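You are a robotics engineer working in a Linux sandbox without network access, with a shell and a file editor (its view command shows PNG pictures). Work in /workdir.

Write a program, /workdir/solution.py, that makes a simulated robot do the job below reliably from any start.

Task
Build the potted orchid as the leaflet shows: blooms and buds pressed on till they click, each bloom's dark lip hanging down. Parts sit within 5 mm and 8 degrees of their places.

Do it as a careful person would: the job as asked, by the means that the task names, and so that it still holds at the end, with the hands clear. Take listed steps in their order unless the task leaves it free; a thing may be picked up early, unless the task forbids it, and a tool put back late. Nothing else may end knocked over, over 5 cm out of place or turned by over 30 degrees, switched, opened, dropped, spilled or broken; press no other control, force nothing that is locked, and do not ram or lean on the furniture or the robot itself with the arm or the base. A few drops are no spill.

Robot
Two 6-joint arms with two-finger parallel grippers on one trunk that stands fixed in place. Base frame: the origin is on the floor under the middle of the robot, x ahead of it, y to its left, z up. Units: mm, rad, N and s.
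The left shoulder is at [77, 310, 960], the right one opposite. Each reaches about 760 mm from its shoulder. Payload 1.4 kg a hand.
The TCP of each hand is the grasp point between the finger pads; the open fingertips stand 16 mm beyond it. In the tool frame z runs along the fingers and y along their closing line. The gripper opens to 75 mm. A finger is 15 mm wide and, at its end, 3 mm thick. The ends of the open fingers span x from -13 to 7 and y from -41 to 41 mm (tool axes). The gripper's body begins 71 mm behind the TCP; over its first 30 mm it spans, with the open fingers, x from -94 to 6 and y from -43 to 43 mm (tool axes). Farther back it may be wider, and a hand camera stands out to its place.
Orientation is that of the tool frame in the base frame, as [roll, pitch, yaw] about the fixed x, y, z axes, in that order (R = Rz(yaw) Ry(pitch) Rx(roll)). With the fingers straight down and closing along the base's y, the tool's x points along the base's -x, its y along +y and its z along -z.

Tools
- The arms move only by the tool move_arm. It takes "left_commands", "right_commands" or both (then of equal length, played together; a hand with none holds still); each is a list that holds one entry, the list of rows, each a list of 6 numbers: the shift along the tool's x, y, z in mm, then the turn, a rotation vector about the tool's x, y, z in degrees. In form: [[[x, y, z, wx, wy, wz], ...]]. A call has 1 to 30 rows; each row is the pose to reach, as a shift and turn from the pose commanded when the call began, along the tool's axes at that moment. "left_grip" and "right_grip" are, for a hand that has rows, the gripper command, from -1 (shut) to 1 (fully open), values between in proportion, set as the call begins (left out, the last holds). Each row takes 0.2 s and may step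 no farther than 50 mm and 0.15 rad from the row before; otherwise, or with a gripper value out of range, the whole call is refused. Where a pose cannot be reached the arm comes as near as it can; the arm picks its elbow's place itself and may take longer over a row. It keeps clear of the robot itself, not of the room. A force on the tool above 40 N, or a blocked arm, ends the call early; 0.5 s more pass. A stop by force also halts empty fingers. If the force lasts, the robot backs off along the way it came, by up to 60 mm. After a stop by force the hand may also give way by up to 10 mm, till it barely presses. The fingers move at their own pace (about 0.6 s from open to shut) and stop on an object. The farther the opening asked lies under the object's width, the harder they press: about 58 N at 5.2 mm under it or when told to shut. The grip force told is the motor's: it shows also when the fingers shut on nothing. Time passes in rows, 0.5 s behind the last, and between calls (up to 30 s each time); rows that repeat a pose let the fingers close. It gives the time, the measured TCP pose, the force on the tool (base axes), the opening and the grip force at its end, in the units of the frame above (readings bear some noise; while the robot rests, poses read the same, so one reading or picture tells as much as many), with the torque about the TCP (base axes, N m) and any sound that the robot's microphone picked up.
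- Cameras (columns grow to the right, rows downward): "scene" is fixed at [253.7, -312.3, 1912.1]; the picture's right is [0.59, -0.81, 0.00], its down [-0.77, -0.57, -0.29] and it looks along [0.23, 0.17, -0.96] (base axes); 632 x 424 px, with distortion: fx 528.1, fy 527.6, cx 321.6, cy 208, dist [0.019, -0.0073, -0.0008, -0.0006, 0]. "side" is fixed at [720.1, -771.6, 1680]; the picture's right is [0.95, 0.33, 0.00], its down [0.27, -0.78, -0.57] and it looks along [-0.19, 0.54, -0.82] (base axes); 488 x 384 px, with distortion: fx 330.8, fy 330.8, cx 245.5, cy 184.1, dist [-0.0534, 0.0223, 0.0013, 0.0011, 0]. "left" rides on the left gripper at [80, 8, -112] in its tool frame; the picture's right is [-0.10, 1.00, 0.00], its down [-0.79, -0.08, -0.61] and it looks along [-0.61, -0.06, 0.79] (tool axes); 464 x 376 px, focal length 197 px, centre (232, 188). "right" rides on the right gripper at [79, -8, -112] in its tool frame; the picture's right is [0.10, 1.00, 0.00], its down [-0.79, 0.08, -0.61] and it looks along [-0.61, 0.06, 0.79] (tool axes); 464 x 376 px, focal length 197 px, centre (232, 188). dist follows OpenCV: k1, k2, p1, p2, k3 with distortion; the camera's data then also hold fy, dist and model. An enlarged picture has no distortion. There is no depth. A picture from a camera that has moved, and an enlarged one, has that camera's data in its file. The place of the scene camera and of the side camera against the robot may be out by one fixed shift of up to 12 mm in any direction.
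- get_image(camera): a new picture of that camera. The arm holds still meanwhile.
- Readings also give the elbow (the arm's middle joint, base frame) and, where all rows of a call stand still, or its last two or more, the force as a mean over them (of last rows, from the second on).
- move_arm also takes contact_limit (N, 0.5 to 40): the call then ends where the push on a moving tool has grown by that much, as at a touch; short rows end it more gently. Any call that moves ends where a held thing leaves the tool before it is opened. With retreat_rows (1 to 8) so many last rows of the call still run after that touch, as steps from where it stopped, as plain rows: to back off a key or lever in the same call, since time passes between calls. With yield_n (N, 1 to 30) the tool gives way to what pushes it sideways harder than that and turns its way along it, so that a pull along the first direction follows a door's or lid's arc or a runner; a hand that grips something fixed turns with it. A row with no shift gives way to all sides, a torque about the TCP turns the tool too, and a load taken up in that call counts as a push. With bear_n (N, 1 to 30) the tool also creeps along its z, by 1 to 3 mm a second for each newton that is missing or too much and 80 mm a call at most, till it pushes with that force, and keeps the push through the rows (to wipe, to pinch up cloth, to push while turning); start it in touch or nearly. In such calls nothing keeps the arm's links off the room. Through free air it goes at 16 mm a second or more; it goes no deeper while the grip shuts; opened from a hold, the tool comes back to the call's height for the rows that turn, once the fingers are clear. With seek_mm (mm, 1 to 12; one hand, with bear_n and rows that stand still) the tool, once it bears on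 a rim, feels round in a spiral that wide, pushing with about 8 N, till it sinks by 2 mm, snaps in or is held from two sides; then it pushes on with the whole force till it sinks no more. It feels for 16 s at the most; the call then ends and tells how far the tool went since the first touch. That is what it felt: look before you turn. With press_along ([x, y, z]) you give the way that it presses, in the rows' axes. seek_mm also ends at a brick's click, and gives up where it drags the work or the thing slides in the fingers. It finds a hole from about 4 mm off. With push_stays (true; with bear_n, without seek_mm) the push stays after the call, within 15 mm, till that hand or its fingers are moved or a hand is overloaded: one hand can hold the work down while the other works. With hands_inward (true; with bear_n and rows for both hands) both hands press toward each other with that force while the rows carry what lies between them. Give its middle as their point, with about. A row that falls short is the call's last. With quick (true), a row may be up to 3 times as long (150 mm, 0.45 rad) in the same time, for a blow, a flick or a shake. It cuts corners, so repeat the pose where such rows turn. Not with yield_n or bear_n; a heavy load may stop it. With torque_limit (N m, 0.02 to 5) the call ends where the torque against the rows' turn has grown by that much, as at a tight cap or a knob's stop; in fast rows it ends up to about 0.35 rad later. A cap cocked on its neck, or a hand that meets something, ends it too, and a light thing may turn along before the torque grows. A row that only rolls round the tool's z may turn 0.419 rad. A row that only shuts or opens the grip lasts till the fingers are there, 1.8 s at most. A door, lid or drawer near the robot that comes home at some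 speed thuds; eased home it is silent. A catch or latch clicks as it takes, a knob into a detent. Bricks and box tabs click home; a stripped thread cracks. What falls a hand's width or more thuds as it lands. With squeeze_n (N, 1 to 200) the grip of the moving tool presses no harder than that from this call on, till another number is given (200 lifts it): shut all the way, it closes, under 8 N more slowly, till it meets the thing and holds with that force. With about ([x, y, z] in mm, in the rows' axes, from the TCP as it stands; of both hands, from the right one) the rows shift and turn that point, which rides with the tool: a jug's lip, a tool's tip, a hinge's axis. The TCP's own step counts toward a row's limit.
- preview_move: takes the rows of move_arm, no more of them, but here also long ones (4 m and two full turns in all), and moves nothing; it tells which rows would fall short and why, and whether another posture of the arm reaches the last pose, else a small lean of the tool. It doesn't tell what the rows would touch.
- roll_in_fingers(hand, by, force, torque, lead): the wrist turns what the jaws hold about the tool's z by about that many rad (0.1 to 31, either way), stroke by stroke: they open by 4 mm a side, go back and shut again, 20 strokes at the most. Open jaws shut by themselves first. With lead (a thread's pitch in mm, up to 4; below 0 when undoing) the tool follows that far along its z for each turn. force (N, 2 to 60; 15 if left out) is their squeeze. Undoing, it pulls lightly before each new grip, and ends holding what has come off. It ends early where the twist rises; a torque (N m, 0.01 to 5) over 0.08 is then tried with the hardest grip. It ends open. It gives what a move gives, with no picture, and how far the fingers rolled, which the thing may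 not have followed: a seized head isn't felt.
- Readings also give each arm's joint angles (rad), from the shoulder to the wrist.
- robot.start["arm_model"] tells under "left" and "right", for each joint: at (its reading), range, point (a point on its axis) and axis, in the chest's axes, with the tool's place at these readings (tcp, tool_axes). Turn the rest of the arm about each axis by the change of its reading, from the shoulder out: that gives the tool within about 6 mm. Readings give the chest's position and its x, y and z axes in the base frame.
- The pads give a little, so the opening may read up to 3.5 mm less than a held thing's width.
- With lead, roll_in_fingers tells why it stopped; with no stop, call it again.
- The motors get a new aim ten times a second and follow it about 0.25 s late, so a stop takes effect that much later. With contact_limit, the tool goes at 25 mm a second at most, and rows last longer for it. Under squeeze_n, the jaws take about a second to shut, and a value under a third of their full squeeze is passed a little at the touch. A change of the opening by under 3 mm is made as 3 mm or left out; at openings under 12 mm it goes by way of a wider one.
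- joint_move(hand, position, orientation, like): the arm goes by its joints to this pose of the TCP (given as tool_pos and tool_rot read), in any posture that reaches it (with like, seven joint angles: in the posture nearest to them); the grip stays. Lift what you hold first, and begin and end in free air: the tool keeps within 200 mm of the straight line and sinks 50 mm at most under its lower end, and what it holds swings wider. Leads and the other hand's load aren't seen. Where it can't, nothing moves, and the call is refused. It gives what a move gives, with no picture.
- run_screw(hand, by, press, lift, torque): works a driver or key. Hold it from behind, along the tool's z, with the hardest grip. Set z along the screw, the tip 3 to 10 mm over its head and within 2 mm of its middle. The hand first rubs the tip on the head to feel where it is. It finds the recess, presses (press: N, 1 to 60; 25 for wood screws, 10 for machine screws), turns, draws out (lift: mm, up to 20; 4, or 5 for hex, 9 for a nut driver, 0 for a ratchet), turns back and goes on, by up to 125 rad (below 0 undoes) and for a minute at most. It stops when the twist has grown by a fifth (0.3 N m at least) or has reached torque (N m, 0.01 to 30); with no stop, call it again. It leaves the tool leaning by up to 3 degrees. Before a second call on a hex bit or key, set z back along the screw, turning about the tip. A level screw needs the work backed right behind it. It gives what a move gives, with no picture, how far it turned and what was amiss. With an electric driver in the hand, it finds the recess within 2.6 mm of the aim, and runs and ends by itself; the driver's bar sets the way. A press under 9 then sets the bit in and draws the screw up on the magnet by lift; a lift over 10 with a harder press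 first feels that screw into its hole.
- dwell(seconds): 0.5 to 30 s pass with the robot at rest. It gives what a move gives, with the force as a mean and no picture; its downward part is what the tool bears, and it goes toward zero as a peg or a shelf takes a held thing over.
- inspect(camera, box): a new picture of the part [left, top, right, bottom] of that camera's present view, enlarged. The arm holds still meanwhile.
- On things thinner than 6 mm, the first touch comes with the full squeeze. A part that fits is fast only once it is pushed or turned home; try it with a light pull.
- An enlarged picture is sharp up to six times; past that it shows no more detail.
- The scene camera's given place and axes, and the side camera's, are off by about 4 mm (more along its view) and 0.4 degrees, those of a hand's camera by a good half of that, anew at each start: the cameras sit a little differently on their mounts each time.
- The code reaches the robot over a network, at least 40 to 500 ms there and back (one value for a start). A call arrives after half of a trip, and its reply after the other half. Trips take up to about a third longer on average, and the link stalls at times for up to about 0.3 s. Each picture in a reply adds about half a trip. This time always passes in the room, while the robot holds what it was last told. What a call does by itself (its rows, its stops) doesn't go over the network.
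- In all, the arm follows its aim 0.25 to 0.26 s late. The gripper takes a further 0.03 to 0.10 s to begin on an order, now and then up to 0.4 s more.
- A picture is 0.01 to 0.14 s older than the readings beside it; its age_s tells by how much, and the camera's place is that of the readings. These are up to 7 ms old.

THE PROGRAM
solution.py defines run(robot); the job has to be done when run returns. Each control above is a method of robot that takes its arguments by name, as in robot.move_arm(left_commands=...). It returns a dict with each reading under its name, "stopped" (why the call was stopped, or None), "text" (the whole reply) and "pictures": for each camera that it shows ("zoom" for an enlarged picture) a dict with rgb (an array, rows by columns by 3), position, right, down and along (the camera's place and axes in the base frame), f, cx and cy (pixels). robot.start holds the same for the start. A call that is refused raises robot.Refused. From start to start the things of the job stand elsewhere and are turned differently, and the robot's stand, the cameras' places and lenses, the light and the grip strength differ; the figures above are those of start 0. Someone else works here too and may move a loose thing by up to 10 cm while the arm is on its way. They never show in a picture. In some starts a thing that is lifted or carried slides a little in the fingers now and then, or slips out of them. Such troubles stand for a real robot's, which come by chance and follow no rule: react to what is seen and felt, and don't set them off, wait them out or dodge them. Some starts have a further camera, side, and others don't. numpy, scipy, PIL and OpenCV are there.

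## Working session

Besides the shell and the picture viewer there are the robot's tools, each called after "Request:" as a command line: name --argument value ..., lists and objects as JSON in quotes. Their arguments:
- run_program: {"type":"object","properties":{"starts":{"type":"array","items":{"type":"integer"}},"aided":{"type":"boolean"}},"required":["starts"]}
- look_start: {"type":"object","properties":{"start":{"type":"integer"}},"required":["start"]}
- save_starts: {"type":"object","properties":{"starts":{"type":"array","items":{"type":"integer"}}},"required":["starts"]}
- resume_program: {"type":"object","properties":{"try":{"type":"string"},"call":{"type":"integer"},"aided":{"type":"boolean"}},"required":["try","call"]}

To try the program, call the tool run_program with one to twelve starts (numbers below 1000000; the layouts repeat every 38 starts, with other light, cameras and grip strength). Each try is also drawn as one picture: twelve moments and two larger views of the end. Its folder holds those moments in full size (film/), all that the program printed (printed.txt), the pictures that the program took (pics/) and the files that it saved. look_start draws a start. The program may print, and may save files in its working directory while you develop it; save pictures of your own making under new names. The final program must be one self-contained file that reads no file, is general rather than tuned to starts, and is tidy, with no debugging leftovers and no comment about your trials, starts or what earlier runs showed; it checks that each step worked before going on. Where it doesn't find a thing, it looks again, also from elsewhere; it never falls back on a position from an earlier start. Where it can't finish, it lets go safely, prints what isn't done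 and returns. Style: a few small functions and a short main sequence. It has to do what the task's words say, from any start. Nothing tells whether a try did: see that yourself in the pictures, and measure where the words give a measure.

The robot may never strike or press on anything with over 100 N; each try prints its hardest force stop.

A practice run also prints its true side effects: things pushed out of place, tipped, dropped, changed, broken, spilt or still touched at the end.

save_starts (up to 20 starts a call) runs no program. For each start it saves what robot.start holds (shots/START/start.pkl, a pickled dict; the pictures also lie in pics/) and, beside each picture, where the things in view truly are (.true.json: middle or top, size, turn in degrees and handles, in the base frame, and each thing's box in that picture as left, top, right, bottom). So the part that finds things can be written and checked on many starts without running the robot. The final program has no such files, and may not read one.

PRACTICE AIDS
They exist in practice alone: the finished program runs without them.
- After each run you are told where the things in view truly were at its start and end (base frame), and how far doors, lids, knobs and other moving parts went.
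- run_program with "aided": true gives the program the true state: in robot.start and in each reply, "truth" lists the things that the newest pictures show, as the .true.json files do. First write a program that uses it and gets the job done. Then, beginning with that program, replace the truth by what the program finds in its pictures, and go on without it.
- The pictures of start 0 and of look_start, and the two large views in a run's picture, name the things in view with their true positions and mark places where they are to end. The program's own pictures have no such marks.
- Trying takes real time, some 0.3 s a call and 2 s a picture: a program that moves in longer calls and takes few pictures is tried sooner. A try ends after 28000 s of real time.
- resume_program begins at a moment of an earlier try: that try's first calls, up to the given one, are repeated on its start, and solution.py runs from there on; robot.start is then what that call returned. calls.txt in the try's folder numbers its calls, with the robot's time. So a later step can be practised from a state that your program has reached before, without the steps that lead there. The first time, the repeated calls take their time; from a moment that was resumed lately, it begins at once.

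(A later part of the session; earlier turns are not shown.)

```bash
cd /workdir && cat dev/src/c_vision.py dev/src/d_find.py
```

```text
# ---------------------------------------------------------------- fitting models to pictures

PIXEL_CENTRE = 0.5
EDGE_WEIGHT = 0.25
FAR = 1e4


class View:
    """An undistorted picture, its camera, maps of how well each pixel matches a colour, and the depth of what is in the way."""

    def __init__(self, picture, white, camera=None):
        self.rgb = picture["rgb"].astype(np.float32) / np.float32(white)
        self.f, self.centre = picture["f"], np.array([picture["cx"], picture["cy"]]) - PIXEL_CENTRE
        self.camera = camera_of(picture) if camera is None else camera
        self.doubt = np.array([0.7, 0.7, 0.7, 0.003, 0.003, 0.003])
        self.shape = self.rgb.shape[:2]
        self.depth = np.full(self.shape, FAR, np.float32)
        self.maps, self.blur = {}, 1.0

    @property
    def hidden(self):
        return self.depth < FAR

    def project(self, points):
        c = apply(inv(self.camera), points)
        return c[..., :2] / np.maximum(c[..., 2:], 5.0) * self.f + self.centre

    def ray(self, pixels):
        p = (np.asarray(pixels, float) - self.centre) / self.f
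        return unit(np.concatenate([p, np.ones_like(p[..., :1])], -1)) @ self.camera[:3, :3].T

    def at_height(self, pixels, z):
        ray, eye = self.ray(pixels), self.camera[:3, 3]
        return eye + ray * ((z - eye[2]) / ray[..., 2:])

    def distance(self, points):
        return np.maximum((points - self.camera[:3, 3]) @ self.camera[:3, 2], 20.0)

    def scale(self, point):
        """Pixels per mm at a point."""
        return self.f / self.distance(point)

    def colour(self, name):
        if name not in self.maps:
            r, g, b = cv2.split(cv2.GaussianBlur(self.rgb, (0, 0), self.blur))
            self.maps[name] = np.clip(COLOURS[name](r, g, b), 0, 1).astype(np.float32)
        return self.maps[name]

    def copy(self):
        twin = copy.copy(self)
        twin.depth = self.depth.copy()
        return twin

    def crop(self, point, radius, density=np.inf):
        """The surroundings of a point, at no more than that many pixels per mm."""
        k = min(1.0, density / self.scale(point))
        half = int(radius * self.scale(point)) + 1
        corner = np.round(self.project(point)).astype(int) - half
        move, size = np.float32(np.c_[np.eye(2), -corner]), (2 * half, 2 * half)
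        part, n = copy.copy(self), max(int(2 * half * k), 4)
        part.rgb = cv2.resize(cv2.warpAffine(self.rgb, move, size), (n, n), interpolation=cv2.INTER_AREA)
        part.depth = cv2.resize(cv2.warpAffine(self.depth, move, size, flags=cv2.INTER_NEAREST), (n, n), interpolation=cv2.INTER_NEAREST)
        part.f, part.centre = self.f * n / size[0], (self.centre - corner + 0.5) * n / size[0] - 0.5
        part.shape, part.maps, part.blur = (n, n), {}, max(self.blur * k, 0.3)
        return part

    def paint(self, model, T, colour=None):
        """The silhouette of a model, or of its pieces of one colour."""
        image = np.zeros(self.shape, np.uint8)
        pixels = np.round(np.clip(self.project(apply(T, model.vertices)), -4000, 4000) * 16).astype(np.int32)
        for piece, name in model.pieces:
            if colour in (None, name):
                cv2.fillConvexPoly(image, cv2.convexHull(pixels[piece]), 1, shift=4)
        return image

    def hide(self, model, T, border=3):
        """Leave out all that a model's silhouette covers."""
        self.depth[grow(self.paint(model, T), border) > 0] = 0

    def cover(self, points, spacing):
        """Leave out what lies behind a surface, given as points that far apart."""
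        pixels, distance = np.round(self.project(points)).astype(int), self.distance(points)
        inside = (pixels >= 0).all(1) & (pixels < self.shape[::-1]).all(1) & (distance > 30)
        if inside.any():
            layer = np.full(self.shape, FAR, np.float32)
            np.minimum.at(layer, (pixels[inside, 1], pixels[inside, 0]), distance[inside])
            size = 2 * int(0.8 * spacing * self.f / np.median(distance[inside])) + 3
            self.depth = np.minimum(self.depth, cv2.erode(layer, np.ones((size, size))))

    def cover_balls(self, balls):
        layer = np.full(self.shape, FAR, np.float32)
        for ball in balls[np.argsort(-self.distance(balls[:, :3]))]:
            distance, pixel = self.distance(ball[:3]), np.clip(self.project(ball[:3]), -9000, 9000)
            if distance > 20 + ball[3]:
                cv2.circle(layer, pixel.astype(int).tolist(), int(ball[3] * self.f / distance) + 1, distance - ball[3], -1)
        self.depth = np.minimum(self.depth, layer)


def camera_of(picture):
    return pose(Rotation.from_matrix(np.c_[picture["right"], picture["down"], picture["along"]]).as_matrix(), picture["position"])


def grow(mask, pixels):
    return cv2.dilate(mask, np.ones((2 * int(pixels) + 1,) * 2, np.uint8))


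def grey_of(rgb):
    """The colour that this camera gives to grey things."""
    x = rgb[::4, ::4].reshape(-1, 3).astype(float)
    x = x[x.sum(1) > np.percentile(x.sum(1), 45)]
    grey = np.median(x, 0)
    for limit in (0.2, 0.1, 0.06):
        tint = np.ptp(x / grey, axis=1) / (x / grey).mean(1)
        grey = np.median(x[tint <= max(limit, np.percentile(tint, 10))], 0)
    return grey


def mosaic(tiles):
    """One picture from enlargements that share a camera."""
    f = max(t["f"] for t in tiles)
    spans = np.array([(np.array([(0, 0), t["rgb"].shape[1::-1]]) - [t["cx"], t["cy"]]) * f / t["f"] for t in tiles])
    low, high = spans[:, 0].min(0), spans[:, 1].max(0)
    rgb = np.zeros((*(high - low).astype(int)[::-1], 3), np.uint8)
    for t, span in zip(tiles, spans):
        k = f / t["f"]
        move = np.c_[np.eye(2) * k, span[0] - low + PIXEL_CENTRE * (k - 1)]
        cv2.warpAffine(t["rgb"], move, rgb.shape[1::-1], rgb, cv2.INTER_LINEAR, cv2.BORDER_TRANSPARENT)
    seams = rgb.max(2) == 0
    rgb[seams] = cv2.dilate(rgb, np.ones((5, 5)))[seams]
    return dict(tiles[0], rgb=rgb, f=f, cx=-low[0], cy=-low[1])


def sample(image, pixels, outside=0):
    p = pixels.astype(np.float32).reshape(len(pixels), -1, 2)
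    return cv2.remap(image, p[..., 0], p[..., 1], cv2.INTER_LINEAR, borderValue=outside).reshape(pixels.shape[:-1] + image.shape[2:])


def outline(view, model, T, spacing=5.0):
    """Points on the visible borders of a model's colours, in its own frame, with their outward normals and colours."""
    pixels = np.clip(view.project(apply(T, model.vertices)), -4000, 4000)
    found = [(np.zeros((0, 3)), np.zeros((0, 2)), np.zeros(0, str))]
    for colour in model.colours:
        hulls = [piece[cv2.convexHull(pixels[piece].astype(np.float32), returnPoints=False)[:, 0]]
                 for piece, name in model.pieces if name == colour]
        a, b = np.concatenate(hulls), np.concatenate([np.roll(h, -1) for h in hulls])
        step = pixels[b] - pixels[a]
        run = np.r_[0, np.cumsum(np.linalg.norm(step, axis=1))]
        at = np.arange(spacing / 2, run[-1], max(spacing, run[-1] / 6000))
        if len(at):
            k = np.searchsorted(run, at) - 1
            local = model.vertices[a[k]] + (model.vertices[b[k]] - model.vertices[a[k]]) * ((at - run[k]) / (run[k + 1] - run[k]))[:, None]
            point, normal = view.project(apply(T, local)), unit(step[k, ::-1] * [1, -1])
            ahead = np.minimum(sample(view.depth, point + 3 * normal), sample(view.depth, point - 3 * normal))
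            keep = (sample(view.paint(model, T, colour), point + 2.2 * normal, 1) == 0) & (ahead > view.distance(apply(T, local)) - 2)
            for other in model.covers.get(colour, ()):
                keep &= sample(view.paint(model, T, other), point - 2 * normal) == 0
            found.append((local[keep], normal[keep], np.full(keep.sum(), colour)))
    return [np.concatenate(v) for v in zip(*found)]


def find_edges(view, points, normals, colours, reach):
    """How far along each normal the colour really ends (pixels), and how clearly."""
    steps = np.arange(-reach - 4, reach + 5, dtype=float)
    lines = view.project(points)[:, None] + normals[:, None] * steps[:, None]
    value = np.zeros(lines.shape[:2], np.float32)
    for name in set(colours):
        value[colours == name] = sample(view.colour(name), lines[colours == name])
    drop = (value[:, :-8] + value[:, 1:-7] + value[:, 2:-6] - value[:, 6:-2] - value[:, 7:-1] - value[:, 8:]) / 3
    drop += 0.5 * (value[:, 3:-5] - value[:, 5:-3])
    blind = sample(view.depth, lines) < view.distance(points)[:, None] - 2
    drop[blind[:, :-8] | blind[:, 8:]] = 0
    best = np.argmax(drop * (1 - 0.4 * (steps[4:-4] / reach) ** 2), 1)
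    rows = np.arange(len(points))
    near = best[:, None] + np.arange(9)
    rgb = sample(view.rgb, lines[rows[:, None], near])
    slope = np.maximum(np.einsum("nkc,nc->nk", np.diff(rgb, axis=1), rgb[:, 7] - rgb[:, 1]), 0) ** 2
    middle = slope @ (np.arange(8) - 3.5) / (slope.sum(1) + 1e-12)
    return steps[4:-4][best] + middle, drop[rows, best]


class Estimate:
    """The pose of a model as some views show it. prior: the information matrix of the first guess, in the model's frame."""

    def __init__(self, model, T, prior, views):
        self.model, self.T, self.guess, self.prior, self.views = model, T, T, prior, views
        self.share, self.covariance = 0.0, inv(prior)


class Edges:
    """The edges of one estimate in one view, as terms of a least-squares fit."""

    def __init__(self, estimate, view, reach):
        self.estimate, self.view, self.reach = estimate, view, reach
        self.local, self.normal, colour = outline(view, estimate.model, estimate.T)
        if len(self.local):
            points = apply(estimate.T, self.local)
            offset, clear = find_edges(view, points, self.normal, colour, reach)
            self.target, self.clear = np.sum(view.project(points) * self.normal, 1) + offset, clear > 0.3

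    def terms(self):
        """Information and pull for the model's and the camera's twist, with the outline free to swell a little."""
        view, T = self.view, self.estimate.T
        M = inv(view.camera) @ T
        c = apply(M, self.local)
        miss = self.target - np.sum(view.project(apply(T, self.local)) * self.normal, 1)
        slope = np.c_[self.normal, -np.sum(self.normal * c[:, :2], 1) / c[:, 2]] * (view.f / c[:, 2:])
        own = slope @ M[:3, :3]
        jac = np.c_[own, np.cross(self.local, own), -slope, -np.cross(c, slope), miss, np.ones(len(c))]
        weight = self.clear / (1 + (miss / max(self.reach / 3, 1.0)) ** 2) ** 2 * EDGE_WEIGHT
        self.hits = self.clear & (np.abs(miss) < np.maximum(1.5, 0.5 * view.f / c[:, 2]))
        A = jac.T @ (jac * weight[:, None])
        A = A[:13, :13] - np.outer(A[13, :13], A[13, :13]) / (A[13, 13] + 4)
        return A[:12, :12], A[:12, 12]


def fit(estimates, reaches, moved=None):
    """Move the estimates onto their edges. All have the same views, each masked its own way; the cameras may shift a little."""
    cameras = [view.camera for view in estimates[0].views]
    for estimate in estimates:
        estimate.views = [copy.copy(view) for view in estimate.views]
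        for view, camera in zip(estimate.views, moved or cameras):
            view.camera = camera
    prior = block_diag(*[e.prior for e in estimates], *[np.diag(view.doubt ** -2.0) for view in estimates[0].views])
    for reach in reaches:
        edges = {(i, j + len(estimates)): Edges(e, view, reach) for i, e in enumerate(estimates) for j, view in enumerate(e.views)}
        edges = {key: edge for key, edge in edges.items() if len(edge.local) >= 6}
        for _ in range(3):
            back = [inv(e.T) @ e.guess for e in estimates] + [inv(v.camera) @ C for v, C in zip(estimates[0].views, cameras)]
            information, pull = prior.copy(), prior @ np.concatenate([twist(T) for T in back])
            for (i, j), edge in edges.items():
                rows = np.r_[6 * i:6 * i + 6, 6 * j:6 * j + 6]
                A, b = edge.terms()
                information[np.ix_(rows, rows)] += A
                pull[rows] += b
            steps = [untwist(v) for v in np.linalg.solve(information, pull).reshape(-1, 6)]
            for estimate, step in zip(estimates, steps):
                estimate.T = estimate.T @ step
                for view, move in zip(estimate.views, steps[len(estimates):]):
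                    view.camera = view.camera @ move
    for i, estimate in enumerate(estimates):
        hits = np.concatenate([edge.hits for key, edge in edges.items() if key[0] == i] + [np.zeros(6)])
        estimate.share, estimate.covariance = hits.mean(), inv(information)[6 * i:6 * i + 6, 6 * i:6 * i + 6]
    return estimates


def leeway(T, mm, degrees, about=(0, 0, 0)):
    """Information matrix, in the frame T, of a point of it known to mm and a turn known to degrees (base axes)."""
    to_base = np.kron(np.eye(2), T[:3, :3])
    to_base[:3, 3:] = T[:3, :3] @ np.cross(np.eye(3), about).T
    sigma = np.r_[np.broadcast_to(mm, 3), np.radians(np.broadcast_to(degrees, 3))]
    return to_base.T @ np.diag(sigma ** -2.0) @ to_base


def slide(view, model, T, reach_mm, twists=(0,)):
    """The pose whose silhouette matches best among those shifted across the line of sight and turned about it."""
    middle = apply(T, model.middle)
    sight, scale = unit(middle - view.camera[:3, 3]), view.scale(middle)
    k = min(1.0, 1.2 / scale)
    pad = int(reach_mm * scale * k) + 2

    def small(image):
        return cv2.resize(image.astype(np.float32), None, fx=k, fy=k, interpolation=cv2.INTER_AREA)

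    seen = {c: cv2.copyMakeBorder(small(np.where(view.depth < view.distance(middle), 0, view.colour(c) - 0.3)), pad, pad, pad, pad, cv2.BORDER_CONSTANT, value=0)
            for c in model.colours}
    far = np.hypot(*np.mgrid[-pad:pad + 1, -pad:pad + 1]) / pad
    best = (-np.inf, T)
    for degrees in twists:
        U = shift(*middle) @ turn(sight, degrees) @ shift(*-middle) @ T
        total = 0
        for c in model.colours:
            mask = small(view.paint(model, U, c))
            ring = cv2.dilate(mask, np.ones((5, 5), np.uint8)) - mask
            total = total + cv2.matchTemplate(seen[c], mask - 0.5 * ring, cv2.TM_CCORR) / np.sqrt(mask.sum() + 20)
        total = total * (1 - 0.2 * far ** 2)
        row, col = np.unravel_index(np.argmax(total), total.shape)
        if total[row, col] > best[0]:
            ray = view.ray(view.project(middle) + (np.array([col, row]) - pad) / k)
            eye, swing = view.camera[:3, 3], np.cross(sight, ray)
            best = (total[row, col], shift(*eye) @ untwist(np.r_[0, 0, 0, swing]) @ shift(*-eye) @ U)
    return best[1]


# ---------------------------------------------------------------- finding the things on the table

def leaning(*degrees):
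    return [np.array([-np.sin(a), 0, np.cos(a)]) for a in np.radians(degrees)]


RESTS = {  # the ways in which a thing can lie: which of its own directions is up
    "long leaf": leaning(3, 10, 18, 28) + [(0, 0.98, 0.18), (0, -0.98, 0.18), (0.21, 0, -0.98)],
    "short leaf": leaning(3, 12, 27, 42) + [(0.08, 0.99, 0.13), (0.08, -0.99, 0.13), (0.55, 0, -0.83)],
    "bloom": [Z] + [(0.57 * np.cos(a), 0.57 * np.sin(a), 0.82) for a in np.radians(range(30, 360, 60))],
    "bud": [(0.985, 0, 0.17), Z], "tall spike": [Z, -Z], "short spike": [Z, -Z]}
LAID = {"long leaf": leaning(18)[0], "short leaf": leaning(27)[0], **{kind: RESTS[kind][0] for kind in ("bloom", "bud", *STEMS)}}
COUNTS = {"pot": 1, "rack": 1, "board": 2, "pad": 2, "bloom": 11, "bud": 2, "long leaf": 2, "short leaf": 2, "tall spike": 1, "short spike": 1}
SEARCH = {  # for each colour: the least area of a patch (mm2), pixels per mm and step (degrees) of the search
    "soil": (2500, 0.5, 6), "wood": (3000, 0.25, 4), "petal": (250, 0.9, 15), "stem": (150, 0.4, 4), "leaf": (80, 0.5, 10), "bud": (80, 1.2, 20)}
FIXTURES = ("rack", "board", "pad")


class Thing:
    """Something with a pose. It moves with its parent, which is the part that it sits in or the arm that holds it."""

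    def __init__(self, kind, local, parent=None):
        self.kind, self.model, self.local, self.parent = kind, MODELS[kind], local, parent

    @property
    def T(self):
        return self.parent.T @ self.local if self.parent else self.local

    @T.setter
    def T(self, T):
        self.local = inv(self.parent.T) @ T if self.parent else T

    def attach(self, parent):
        T, self.parent = self.T, parent
        self.T = T

    @property
    def loose(self):
        return self.kind in RESTS and self.parent is None

    @property
    def middle(self):
        return apply(self.T, self.model.middle)

    @property
    def skin(self):
        return apply(self.T, self.model.skin(self.model.spacing))


def level(up, yaw=0.0):
    """The turn that brings a thing's own direction up to the vertical."""
    up = unit(up)
    return turn(Z, yaw) @ (turn(np.cross(up, Z), angle(up, Z)) if up[2] > -0.9999 else turn(Y, 180))


def ground(things, points, margin=0.0):
    """The height of the table, or of what lies flat on it, under points."""
    height = np.full(points.shape[:-1], TABLE)
    for thing in things:
        if thing.kind in FIXTURES:
            size, local = thing.model.vertices.max(0), apply(inv(thing.T), points)
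            over = (np.abs(local[..., 0]) < size[0] + margin) & (np.abs(local[..., 1]) < size[1] + margin)
            height[over] = np.maximum(height[over], TABLE + size[2])
    return height


def settle(kind, T, things):
    """The pose lowered or raised until the thing rests on what is under it."""
    points = apply(T, MODELS[kind].vertices)
    if kind == "pot" or kind in FIXTURES:
        return shift(z=TABLE - T[2, 3]) @ T
    if "leaf" in kind and T[2, 2] > 0.995 and ground(things, T[None, :3, 3])[0] > TABLE + 14:
        return shift(z=TABLE + 3 - T[2, 3]) @ T
    if "leaf" in kind:
        points = points[points[:, 2] < points[:, 2].min() + 4]
        return shift(z=ground(things, points).min() - points[:, 2].min()) @ T
    if "spike" in kind:
        return shift(z=ground(things, points).max() - points[:, 2].min()) @ T
    return shift(z=ground(things, T[None, :3, 3])[0] - points[:, 2].min()) @ T


def along_sight(view, kind, T, things):
    """The resting pose that looks the same from this camera."""
    for _ in range(3):
        middle = apply(T, MODELS[kind].middle)
        T = shift(*view.at_height(view.project(middle), apply(settle(kind, T, things), MODELS[kind].middle)[2]) - middle) @ T
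    return T


def guesses(view, kinds, point, reach):
    """Resting poses near a point, best first, by how much of a colour their silhouettes explain."""
    colour = MODELS[kinds[0]].colours[0]
    density, step = SEARCH[colour][1:]
    radius = max(MODELS[k].radius for k in kinds) + 6
    wide, stencil = view.crop(point, radius + reach, density), view.crop(point, radius, density)
    evidence = np.where(wide.hidden, 0, 2 * wide.colour(colour) - 0.9).astype(np.float32)
    if colour == "wood":
        evidence[(evidence < 0) & ((np.ptp(wide.rgb, axis=2) > 0.2) | (wide.rgb.mean(2) > 1.4))] = 0
    mark = {"soil": "slot", "petal": "lip"}.get(colour)
    marked = mark and np.where(wide.hidden, 0, 2 * wide.colour(mark) - 0.9).astype(np.float32)
    found = []
    for kind in kinds:
        model = MODELS[kind]
        for up in RESTS.get(kind, [Z]):
            best = (-np.inf,)
            for yaw in range(0, 360 if kind in RESTS else 180, step):
                T = shift(*point) @ level(up, yaw) @ shift(*-model.middle)
                mask = stencil.paint(model, T, colour).astype(np.float32)
                score = cv2.matchTemplate(evidence, mask - 0.35 * (grow(mask, 2) - mask), cv2.TM_CCORR)
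                if mark:
                    score += 4 * cv2.matchTemplate(marked, stencil.paint(model, T, mark).astype(np.float32), cv2.TM_CCORR)
                if score.max() > best[0]:
                    pixel = np.unravel_index(score.argmax(), score.shape)[::-1] + stencil.project(point)
                    best = (score.max(), kind, shift(*wide.at_height(pixel, point[2]) - point) @ T)
            found.append(best)
    return sorted(found, key=lambda guess: -guess[0])


def blobs(view, colour, table):
    """Where on the table a colour is seen: area, middle and radius of each patch (mm), largest first."""
    mask = ((view.colour(colour) > 0.4) & ~view.hidden).astype(np.uint8)
    _, _, stats, centres = cv2.connectedComponentsWithStats(cv2.morphologyEx(mask, cv2.MORPH_CLOSE, np.ones((3, 3))))
    found = []
    for (x, y, w, h, area), centre in zip(stats[1:], centres[1:]):
        if area > 15 and view.ray(centre)[2] < -0.2:
            point = view.at_height((x + w / 2, y + h / 2), TABLE + (SOIL if colour == "soil" else 15))
            if inside(table, point) > (25 if colour == "wood" else -20):
                found.append((area / view.scale(point) ** 2, point, max(w, h) / 2 / view.scale(point)))
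    return sorted(found, key=lambda blob: -blob[0])


def recognise(view, kinds, point, reach, things):
    """The thing of these kinds that lies near a point, and how well it matches (0 to 1)."""
    ranked, options = guesses(view, kinds, point, reach), []
    for score, kind, T in ranked[:3]:
        if score > max(0.7 * ranked[0][0], 0):
            model, T = MODELS[kind], along_sight(view, kind, T, things)
            part = view.crop(apply(T, model.middle), model.radius + 15, 1 if kind in FIXTURES else 3)
            tilt = 5 if kind in RESTS and kind not in STEMS else 0.1
            prior = leeway(T, (8, 8, tilt / 2), (tilt, tilt, 10), model.middle)
            found, = fit([Estimate(model, T, prior, [part])], (8, 6, 4, 3, 3))
            odd = 0.85 if found.T[2, 2] < -0.5 else 1
            options.append((odd * (found.share + 0.2) * (1 + score / ranked[0][0]) / 2.4, Thing(kind, found.T)))
    return max(options, key=lambda option: option[0], default=(0, None))


def find_colour(view, colour, things, table):
    """Add the things of one colour that a view shows and that are still missing; they are then left out of the view."""
    tried = []
    while len(tried) < 8:
        kinds = [k for k, n in COUNTS.items() if MODELS[k].colours[0] == colour and sum(t.kind == k for t in things) < n]
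        fresh = [(point, radius) for area, point, radius in blobs(view, colour, table)
                 if area > SEARCH[colour][0] and all(np.linalg.norm(point - p) > 3 for p in tried)]
        if not fresh or not kinds:
            return
        point, radius = fresh[0]
        size = max(MODELS[k].radius for k in kinds)
        match, thing = recognise(view, kinds, point, np.clip(max(radius - 0.4 * size, size - radius), 10, 250), things)
        if match > 0.55:
            things.append(thing)
            view.hide(thing.model, thing.T, 1.5 * view.scale(point))
        else:
            tried.append(point)


def find_things(view, things, table):
    """Add what is missing from a list of things."""
    for thing in things:
        if thing.kind not in FIXTURES:
            view.hide(thing.model, thing.T, (15 if thing.kind == "leaflet" else 8 if thing.parent else 3) * view.scale(thing.middle))
    for colour in SEARCH:
        find_colour(view.copy() if colour == "wood" else view, colour, things, table)


def inside(table, points):
    """How far points lie inside the table's edges."""
    return np.minimum(points[..., :2] - table[0], table[1] - points[..., :2]).min(-1)


def find_table(view):
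    """The table's corners (least and greatest x and y): a light top of known size that stands square to the robot."""
    xs, ys = np.arange(150.0, 800, 2), np.arange(-760.0, 760, 2)
    pixels = view.project(box(xs, ys, [TABLE])).reshape(len(xs), len(ys), 2)
    grey = np.ma.masked_invalid(np.log(sample(cv2.GaussianBlur(view.rgb.mean(2), (0, 0), 1.5), pixels, np.nan) + 0.05))
    row = np.ma.median((grey[4:] - grey[:-4])[:150, 150:-150], axis=1).filled(0).argmax() + 2
    across = np.abs(np.ma.median((grey[:, 4:] - grey[:, :-4])[row + 10:], axis=0).filled(0))
    across = cv2.blur(across[None], (7, 1))[0]
    column = (across[:-TABLE_SIZE[1] // 2] + across[TABLE_SIZE[1] // 2:]).argmax() + 2
    return np.array([xs[row], ys[column]]) + [(0, 0), TABLE_SIZE]


def find_leaflet(view):
    """The leaflet's pose, by its fine print on a light ground."""
    part = view.crop(np.array([800, 0, 850.0]), 520, 0.9)
    grey = part.rgb.mean(2)
    paper = cv2.morphologyEx(grey, cv2.MORPH_CLOSE, np.ones((7, 7)))
    plain = np.ptp(part.rgb, axis=2) < 0.25 * paper
    ink = ((paper - grey > 0.1 * paper) & (paper > 0.7) & plain & ~part.hidden).astype(np.float32)
    printed = cv2.morphologyEx(ink, cv2.MORPH_CLOSE, np.ones((45, 45)))
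    evidence = cv2.GaussianBlur(np.where(part.hidden, 0, 2 * printed - 0.6).astype(np.float32), (0, 0), 4)
    face = np.array([(0.504 * h, y, 0.864 * h) for h in np.linspace(14, 283, 11) for y in np.linspace(-196, 196, 15)])
    best = np.array([780, 0, 0.0])
    for spans in ((240, 260, 48), (30, 36, 8), (8, 8, 2)):
        trials = best + box(*[np.linspace(-s, s, 15) for s in spans])
        turned = face[:, 0] + 1j * face[:, 1]
        flat = turned * np.exp(1j * np.radians(trials[:, 2:])) + trials[:, :1] + 1j * trials[:, 1:2]
        points = np.stack([flat.real, flat.imag, TABLE + face[:, 2] + 0 * flat.real], -1)
        best = trials[sample(evidence, part.project(points.reshape(-1, 3)).reshape(len(trials), -1, 2)).sum(1).argmax()]
    return Thing("leaflet", shift(best[0], best[1], TABLE) @ turn(Z, best[2]))
```

```bash
cd /workdir && cat dev/src/e_arm.py dev/src/f_space.py
```

```text
# ---------------------------------------------------------------- the arms

PLAY = np.array([7, 20, 20, 13, 13, 12]) / 1000  # how far friction leaves each joint behind its aim
LEVER = np.array([500, 500, 400, 250, 200, 100])  # mm of travel for each radian of a joint
FULL_WIDTH = 75.0


def finger_balls():
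    """Balls (x, y, z, radius) that hold the finger whose inner face is at y = 0."""
    balls = []
    for z, r in (13.5, 2), (10, 2.2), (6, 2.5), (2, 2.8), (-3, 3), (-9, 3.4), (-16, 4.5), (-25, 6.5), (-36, 9), (-50, 12), (-62, 14):
        low, high, inner = (np.interp(-z, -FINGER[:, 0], FINGER[:, i]) for i in (1, 2, 3))
        n = int((high - low - 2 * r) / (1.7 * r)) + 2
        balls += [(x, inner + r - 0.3, z, r + max(-z - 12, 0) / 15) for x in np.linspace(low + r, high - r, n)]
    return np.array(balls)


FINGER_BALLS = finger_balls()
BODY_BALLS = np.array([(x, y, -80, 11) for x in np.linspace(-85, -3, 7) for y in np.linspace(-35, 35, 6)]
                      + [(x, y, -96, 18) for x in np.linspace(-78, -10, 4) for y in (-30, 0, 30)]
                      + [(-44, 0, z, 38) for z in (-125, -150, -180)] + [(88, y, -122, 17) for y in (-8, 8)]
                      + [(x, 0, -126, 16) for x in (5, 32, 59)])


def hand_balls(widths):
    """For each opening, balls that hold the hand."""
    finger = FINGER_BALLS + np.multiply.outer(np.atleast_1d(widths), [[0, 0.5, 0, 0]])
    return np.concatenate([finger, finger * [1, -1, 1, 1], np.broadcast_to(BODY_BALLS, (len(finger), *BODY_BALLS.shape))], 1)


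def carry(T, balls):
    """Balls moved by poses (n, 4, 4)."""
    points = apply(T, balls[..., :3])
    return np.concatenate([points, np.broadcast_to(balls[..., 3:], (*points.shape[:2], 1))], -1)


def between(A, B, share):
    """The pose that part of the way from A to B, on a straight line."""
    return A @ untwist(twist(inv(A) @ B) * share)


def thing_balls(model, T, radius=2.0):
    points = apply(T, model.skin(5))
    return np.c_[points, np.full(len(points), radius)]


class Trouble(Exception):
    """A step that didn't go as planned."""


class Arm:
    """One arm with its camera. Its poses and joint angles are the true ones, as far as they are calibrated."""

    def __init__(self, robot, side):
        self.robot, self.side = robot, side
        self.kin, self.nominal = Kinematics(robot.start, side), Kinematics(robot.start, side)
        self.offsets, self.backlash = np.zeros(6), 0.0
        self.play, self.sag, self.way = PLAY.copy(), np.zeros(6), np.zeros(6)
        self.held, self.source, self.heard = None, None, ""
        self.update(robot.start)
        self.goal, self.command = self.read, self.nominal.forward(self.read)
        self.mount = self.given_mount = inv(self.command) @ camera_of(robot.start["pictures"][side])

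    def update(self, reply):
        T = self.nominal.forward(np.array(reply[self.side + "_joint angles"])[Kinematics.JOINTS])
        self.read = self.nominal.inverse(pose(T[:3, :3], reply[self.side + "_tool_pos"]))[0][0]
        self.width = reply[self.side + "_width"]
        self.heard += "".join(line for line in reply["text"].splitlines() if "heard" in line)

    @property
    def q(self):
        return self.read + self.offsets + self.backlash * self.way * np.eye(6)[0]

    @property
    def T(self):
        return self.kin.forward(self.q)

    @property
    def aim(self):
        return self.kin.forward(self.goal + self.offsets)

    @property
    def eye(self):
        return self.T @ self.mount

    @property
    def load(self):
        return self.held and thing_balls(self.held.model, self.held.local)

    def joints(self, T):
        qs, margin = self.kin.inverse(T)
        if margin.min() < 0.005:
            raise Trouble(f"a place is beyond the {self.side} arm's reach")
        return qs if T.ndim == 3 else qs[0]

    def balls(self, qs, width=None, load=None):
        """Balls (n, k, 4) that hold the hand, the links and a load (balls in the tool frame)."""
        T, p, _ = self.kin.chain(qs)
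        links = [p[:, a] + (p[:, a + 1] - p[:, a]) * s for a, shares in ((1, (0.6, 0.8)), (2, np.arange(6) / 6), (3, (0, 0.5, 1))) for s in shares]
        links = np.concatenate([np.stack(links, 1), np.full((len(T), len(links), 1), 45.0)], -1)
        hand = carry(T, hand_balls(self.width if width is None else width))
        return np.concatenate([hand, links] + ([] if load is None else [carry(T, load)]), 1)

    def send(self, poses, **options):
        """Command poses, in as many rows and calls as that takes."""
        rows = []
        for T in poses:
            last = rows[-1] if rows else self.command
            n = int(max(np.array(gap(last, T)) / (46, 8))) + 1
            rows += [between(last, T, (i + 1) / n) for i in range(n)]
        for chunk in np.array_split(np.array(rows), -(-len(rows) // 30)):
            steps = [(twist(inv(self.command) @ T) * np.repeat([1, 180 / np.pi], 3)).tolist() for T in chunk]
            reply = self.robot.move_arm(**{self.side + "_commands": [steps]}, **options)
            self.update(reply)
            self.command = chunk[-1]
            if reply["stopped"]:
                self.goal, self.command, self.way = self.read, self.nominal.forward(self.read), np.zeros(6)
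                raise Trouble(f"the {self.side} arm was stopped: {reply['stopped']}")

    def follow(self, path, learn=0.0, **options):
        """Drive through joint angles, aiming past each by what friction holds back; learn from where the arm ends."""
        aims = []
        for q in path - self.offsets:
            way = np.where(np.abs(q - self.goal) > 2e-4, np.sign(q - self.goal), self.way)
            if not aims and (way != self.way).any():
                aims.append(self.goal + self.sag + self.play * way)
            self.way, self.goal = way, q
            aims.append(q + self.sag + self.play * way - self.backlash * way * np.eye(6)[0])
        self.send(self.nominal.chain(aims + aims[-1:])[0], **options)
        miss = np.clip(path[-1] - self.q, -0.02, 0.02)
        self.sag = np.clip(self.sag + learn * miss, -0.04, 0.04)
        self.play = np.clip(self.play + min(learn, 0.15) * miss * self.way, 0.3 * PLAY, 2 * PLAY)

    def line(self, A, B, step):
        """Joint angles that lead straight from one pose to another."""
        n = int(max(np.array(gap(A, B)) / (step, step / 2))) + 1
        return self.joints(np.array([between(A, B, (i + 1) / n) for i in range(n)]))

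    def straight(self, T, step=4.0, learn=0.0):
        self.follow(self.line(self.aim, T, step), learn)

    def enter(self, T, way):
        """Go straight to a pose, and press on if the tool falls short along the way there."""
        self.straight(T, 3.5)
        for _ in range(2):
            short = (T[:3, 3] - self.T[:3, 3]) @ way
            if short > 1.3:
                self.straight(shift(*way * min(short, 4)) @ self.aim)

    def back_off(self, mm):
        self.straight(self.aim @ shift(z=-mm), 7.0)

    def approach(self, T, back, tolerance, point, tries=4):
        """Come to a pose from a short way back, again and again until a point of the tool is that near across the way."""
        start, way = shift(*back) @ T, unit(back)
        path = self.line(start, T, 3.0)
        short = path[-1] - self.joints(start)
        path = path - np.outer(np.linspace(1, 0, len(path)), np.sign(short) * np.maximum(0.008 - np.abs(short), 0))
        for attempt in range(tries):
            self.follow(np.r_[self.line(self.aim, self.kin.forward(path[0]), 8.0), path], 0.7 if attempt < 2 else 0.4)
            miss = apply(self.T, point) - apply(T, point)
            if np.linalg.norm(miss - way * (miss @ way) * 0.7) < tolerance:
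                return

    def wiggle(self, T, way, radius, turns):
        """Go to a pose in small circles round the way there, which frees a part that catches on the edge of its hole."""
        n, start, across = 9 * turns, self.aim, frame(way, np.array([0.31, 0.57, 0.76]))
        i = np.arange(1, n + 1)
        circle = np.minimum(radius, 0.5 * np.minimum(i, n - i)) * np.exp(2j * np.pi * i / 9)
        sideways = apply(across, np.c_[circle.real, circle.imag, 0 * i])
        self.follow(self.joints(np.array([shift(*v) @ between(start, T, k / n) for v, k in zip(sideways, i)])))

    def grip(self, width, force=200):
        """Open or shut the fingers, pressing no harder than that."""
        options = {self.side + "_grip": float(np.clip(2 * width / FULL_WIDTH - 1, -1, 1)), "squeeze_n": force}
        self.send([self.command], **options)
        for _ in range(6):
            before = self.width
            if width and abs(before - width) < 1.5:
                return
            self.send([self.command])
            if abs(self.width - before) < 0.3:
                return

    def take(self, thing):
        self.held, self.source = thing, thing.T
        thing.attach(self)

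    def let_go(self, opening, parent=None):
        self.held.attach(parent)
        self.held = None
        self.grip(opening)


# ---------------------------------------------------------------- keeping clear

ROBOT_BOXES = [((-300, -440, 0), (178, 440, 855)), ((-90, -50, 0), (20, 50, 1800)), ((-300, 500, 0), (215, 1000, 920)),
               ((0, 240, 0), (120, 360, 1010)), ((0, -360, 0), (120, -240, 1010))]
ROOM = 14.0  # mm kept free around an arm that travels


def box_distance(points, low, high):
    out = np.maximum(np.asarray(low) - points, points - np.asarray(high))
    return np.linalg.norm(np.maximum(out, 0), axis=-1) + np.minimum(out.max(-1), 0)


def gap_to(tree, balls, enough):
    """The gap between each ball and some points, counted up to a limit."""
    gaps = np.full(balls.shape[:-1], float(enough))
    for group in balls[..., 3] < 10, balls[..., 3] >= 10:
        part = balls[group]
        gaps[group] = tree.query(part[:, :3], distance_upper_bound=part[:, 3].max(initial=0) + enough)[0] - part[:, 3]
    return np.minimum(gaps, enough)


class Space:
    """The table, the robot's stand, some things and perhaps the balls of another arm, as obstacles."""

    def __init__(self, table, things, balls=None, margin=0.0):
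        self.table, self.margin = table, margin
        self.boxes = [(np.eye(4), *corners) for corners in ROBOT_BOXES + [((*table[0], 0), (*table[1], TABLE))]]
        self.flat = [(inv(t.T), t.model.vertices.min(0), t.model.vertices.max(0)) for t in things if t.kind in FIXTURES]
        self.trees = [(cKDTree(np.concatenate([np.zeros((1, 3))] + [t.skin for t in things if t.kind not in FIXTURES + ("leaflet",)])), 0)]
        self.trees += [(cKDTree(t.skin), 15) for t in things if t.kind == "leaflet"]
        if balls is not None:
            self.trees += [(cKDTree(balls[balls[:, 3] > 30, :3]), 50), (cKDTree(balls[:, :3]), 30)]

    def clearance(self, balls, enough=25.0, furniture=True):
        """For sets of balls (n, k, 4), the least gap of each to the obstacles, counted up to a limit."""
        balls = balls + [0, 0, 0, self.margin]
        gaps = np.min([gap_to(tree, balls, enough + thick) - thick for tree, thick in self.trees], 0)
        low, back = balls[..., 2] - balls[..., 3] < TABLE + 20 + enough, balls[..., 0] - balls[..., 3] < 215 + enough
        for boxes, near in ((self.boxes[-1:] + self.flat, low), (self.boxes[:-1], back)) if furniture else ():
            for T, *corners in boxes:
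                gaps[near] = np.minimum(gaps[near], box_distance(apply(T, balls[near, :3]), *corners) - balls[near, 3])
        return gaps.min(1)

    def room(self, arm, poses, width, load=None, enough=ROOM):
        """For tool poses: the clearance of the arm, or a number far below zero where it can't reach."""
        qs, margin = arm.kin.inverse(poses)
        gaps = np.full(len(qs), -99.0)
        reached = np.flatnonzero(margin > 0.045)
        for part in np.array_split(reached, len(reached) // 400 + 1) if len(reached) else ():
            gaps[part] = self.clearance(arm.balls(qs[part], np.broadcast_to(width, len(qs))[part], load), enough)
        return gaps


def travel(a, b):
    return np.linalg.norm((a - b) * LEVER, axis=-1)


def waypoints(arm, ends, n=500):
    """Joint angles to try on the way: behind and above its ends at first, then farther and farther afield."""
    rng = np.random.default_rng(0)
    near = [shift(z=up) @ T @ shift(z=-back) for up, back in ((0, 50), (50, 0), (70, 70), (0, 120), (150, 0)) for T in arm.kin.chain(ends)[0]]
    qs, margin = arm.kin.inverse(np.array(near))
    mixed = ends[0] + rng.uniform(-0.3, 1.3, (n, 6)).clip(0, 1) * (ends[1] - ends[0])
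    spread = np.linspace(0.2, 0.7, n)[:, None]
    far = (mixed + spread * (rng.normal(size=(n, 6)) - np.eye(6)[1])).clip(*(arm.kin.range + [0.08, -0.08]).T)
    return np.r_[qs[margin > 0.06], far]


def find_route(arm, space, goal, overhang):
    """Joint angles between which the arm can travel in straight joint moves, or None. A tree of ways grows from either end.

    What the hand carries keeps over the table, but for that overhang.
    """
    start, load = arm.q, arm.load
    ends = np.array([start, goal])
    at_ends = space.clearance(arm.balls(ends, load=load))

    def inland(qs):
        return inside(space.table, arm.kin.chain(qs)[0][:, :3, 3]) if arm.held else np.zeros(len(qs))

    shore = min(*inland(ends), 80) - overhang

    def advance(a, b):
        """b if the way there is free, else a place short of the obstacle."""
        qs = np.linspace(a, b, int(travel(a, b) / 12) + 2)
        need = np.minimum(ROOM, (at_ends - 1.5 + 0.08 * travel(qs[:, None], ends)).min(1))
        for i in range(0, len(qs), 16):
            part = np.s_[i:i + 16]
            blocked = (space.clearance(arm.balls(qs[part], load=load), ROOM) < need[part]) | (inland(qs[part]) < shore)
            if blocked.any():
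                return qs[max(i + blocked.argmax() - 4, 0)]
        return b

    def extend(tree, target):
        way = min(tree, key=lambda way: travel(way[-1], target))
        tree.append(way + [advance(way[-1], target)])
        return tree[-1]

    def shorten(route):
        k = next(k for k in range(len(route) - 1, 0, -1) if k == 1 or advance(route[0], route[k]) is route[k])
        return [route[0]] + (shorten(route[k:]) if k < len(route) - 1 else [route[k]])

    if advance(start, goal) is goal:
        return ends
    trees = [[start]], [[goal]]
    for i, target in enumerate(waypoints(arm, ends) if at_ends.min() > -8 else ()):
        one = extend(trees[i % 2], target)
        two = extend(trees[1 - i % 2], one[-1])
        if two[-1] is one[-1]:
            route = (one + two[-2::-1])[::1 - 2 * (i % 2)]
            for _ in range(2):
                route = shorten([q for a, b in zip(route, route[1:]) for q in np.linspace(a, b, 3, endpoint=False)] + route[-1:])[::-1]
            return np.array(route)
    return None


def paced(route, step=42.0):
    """Joint angles along a route that start and end gently and slow down at its corners."""
    rows = []
    for a, b in zip(route, route[1:]):
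        t = np.linspace(0, 1, int(travel(a, b) / step) + 3)[1:]
        rows.append(a + np.outer(0.3 * t + 0.7 * t * t * (3 - 2 * t), b - a))
    return np.concatenate(rows)
```

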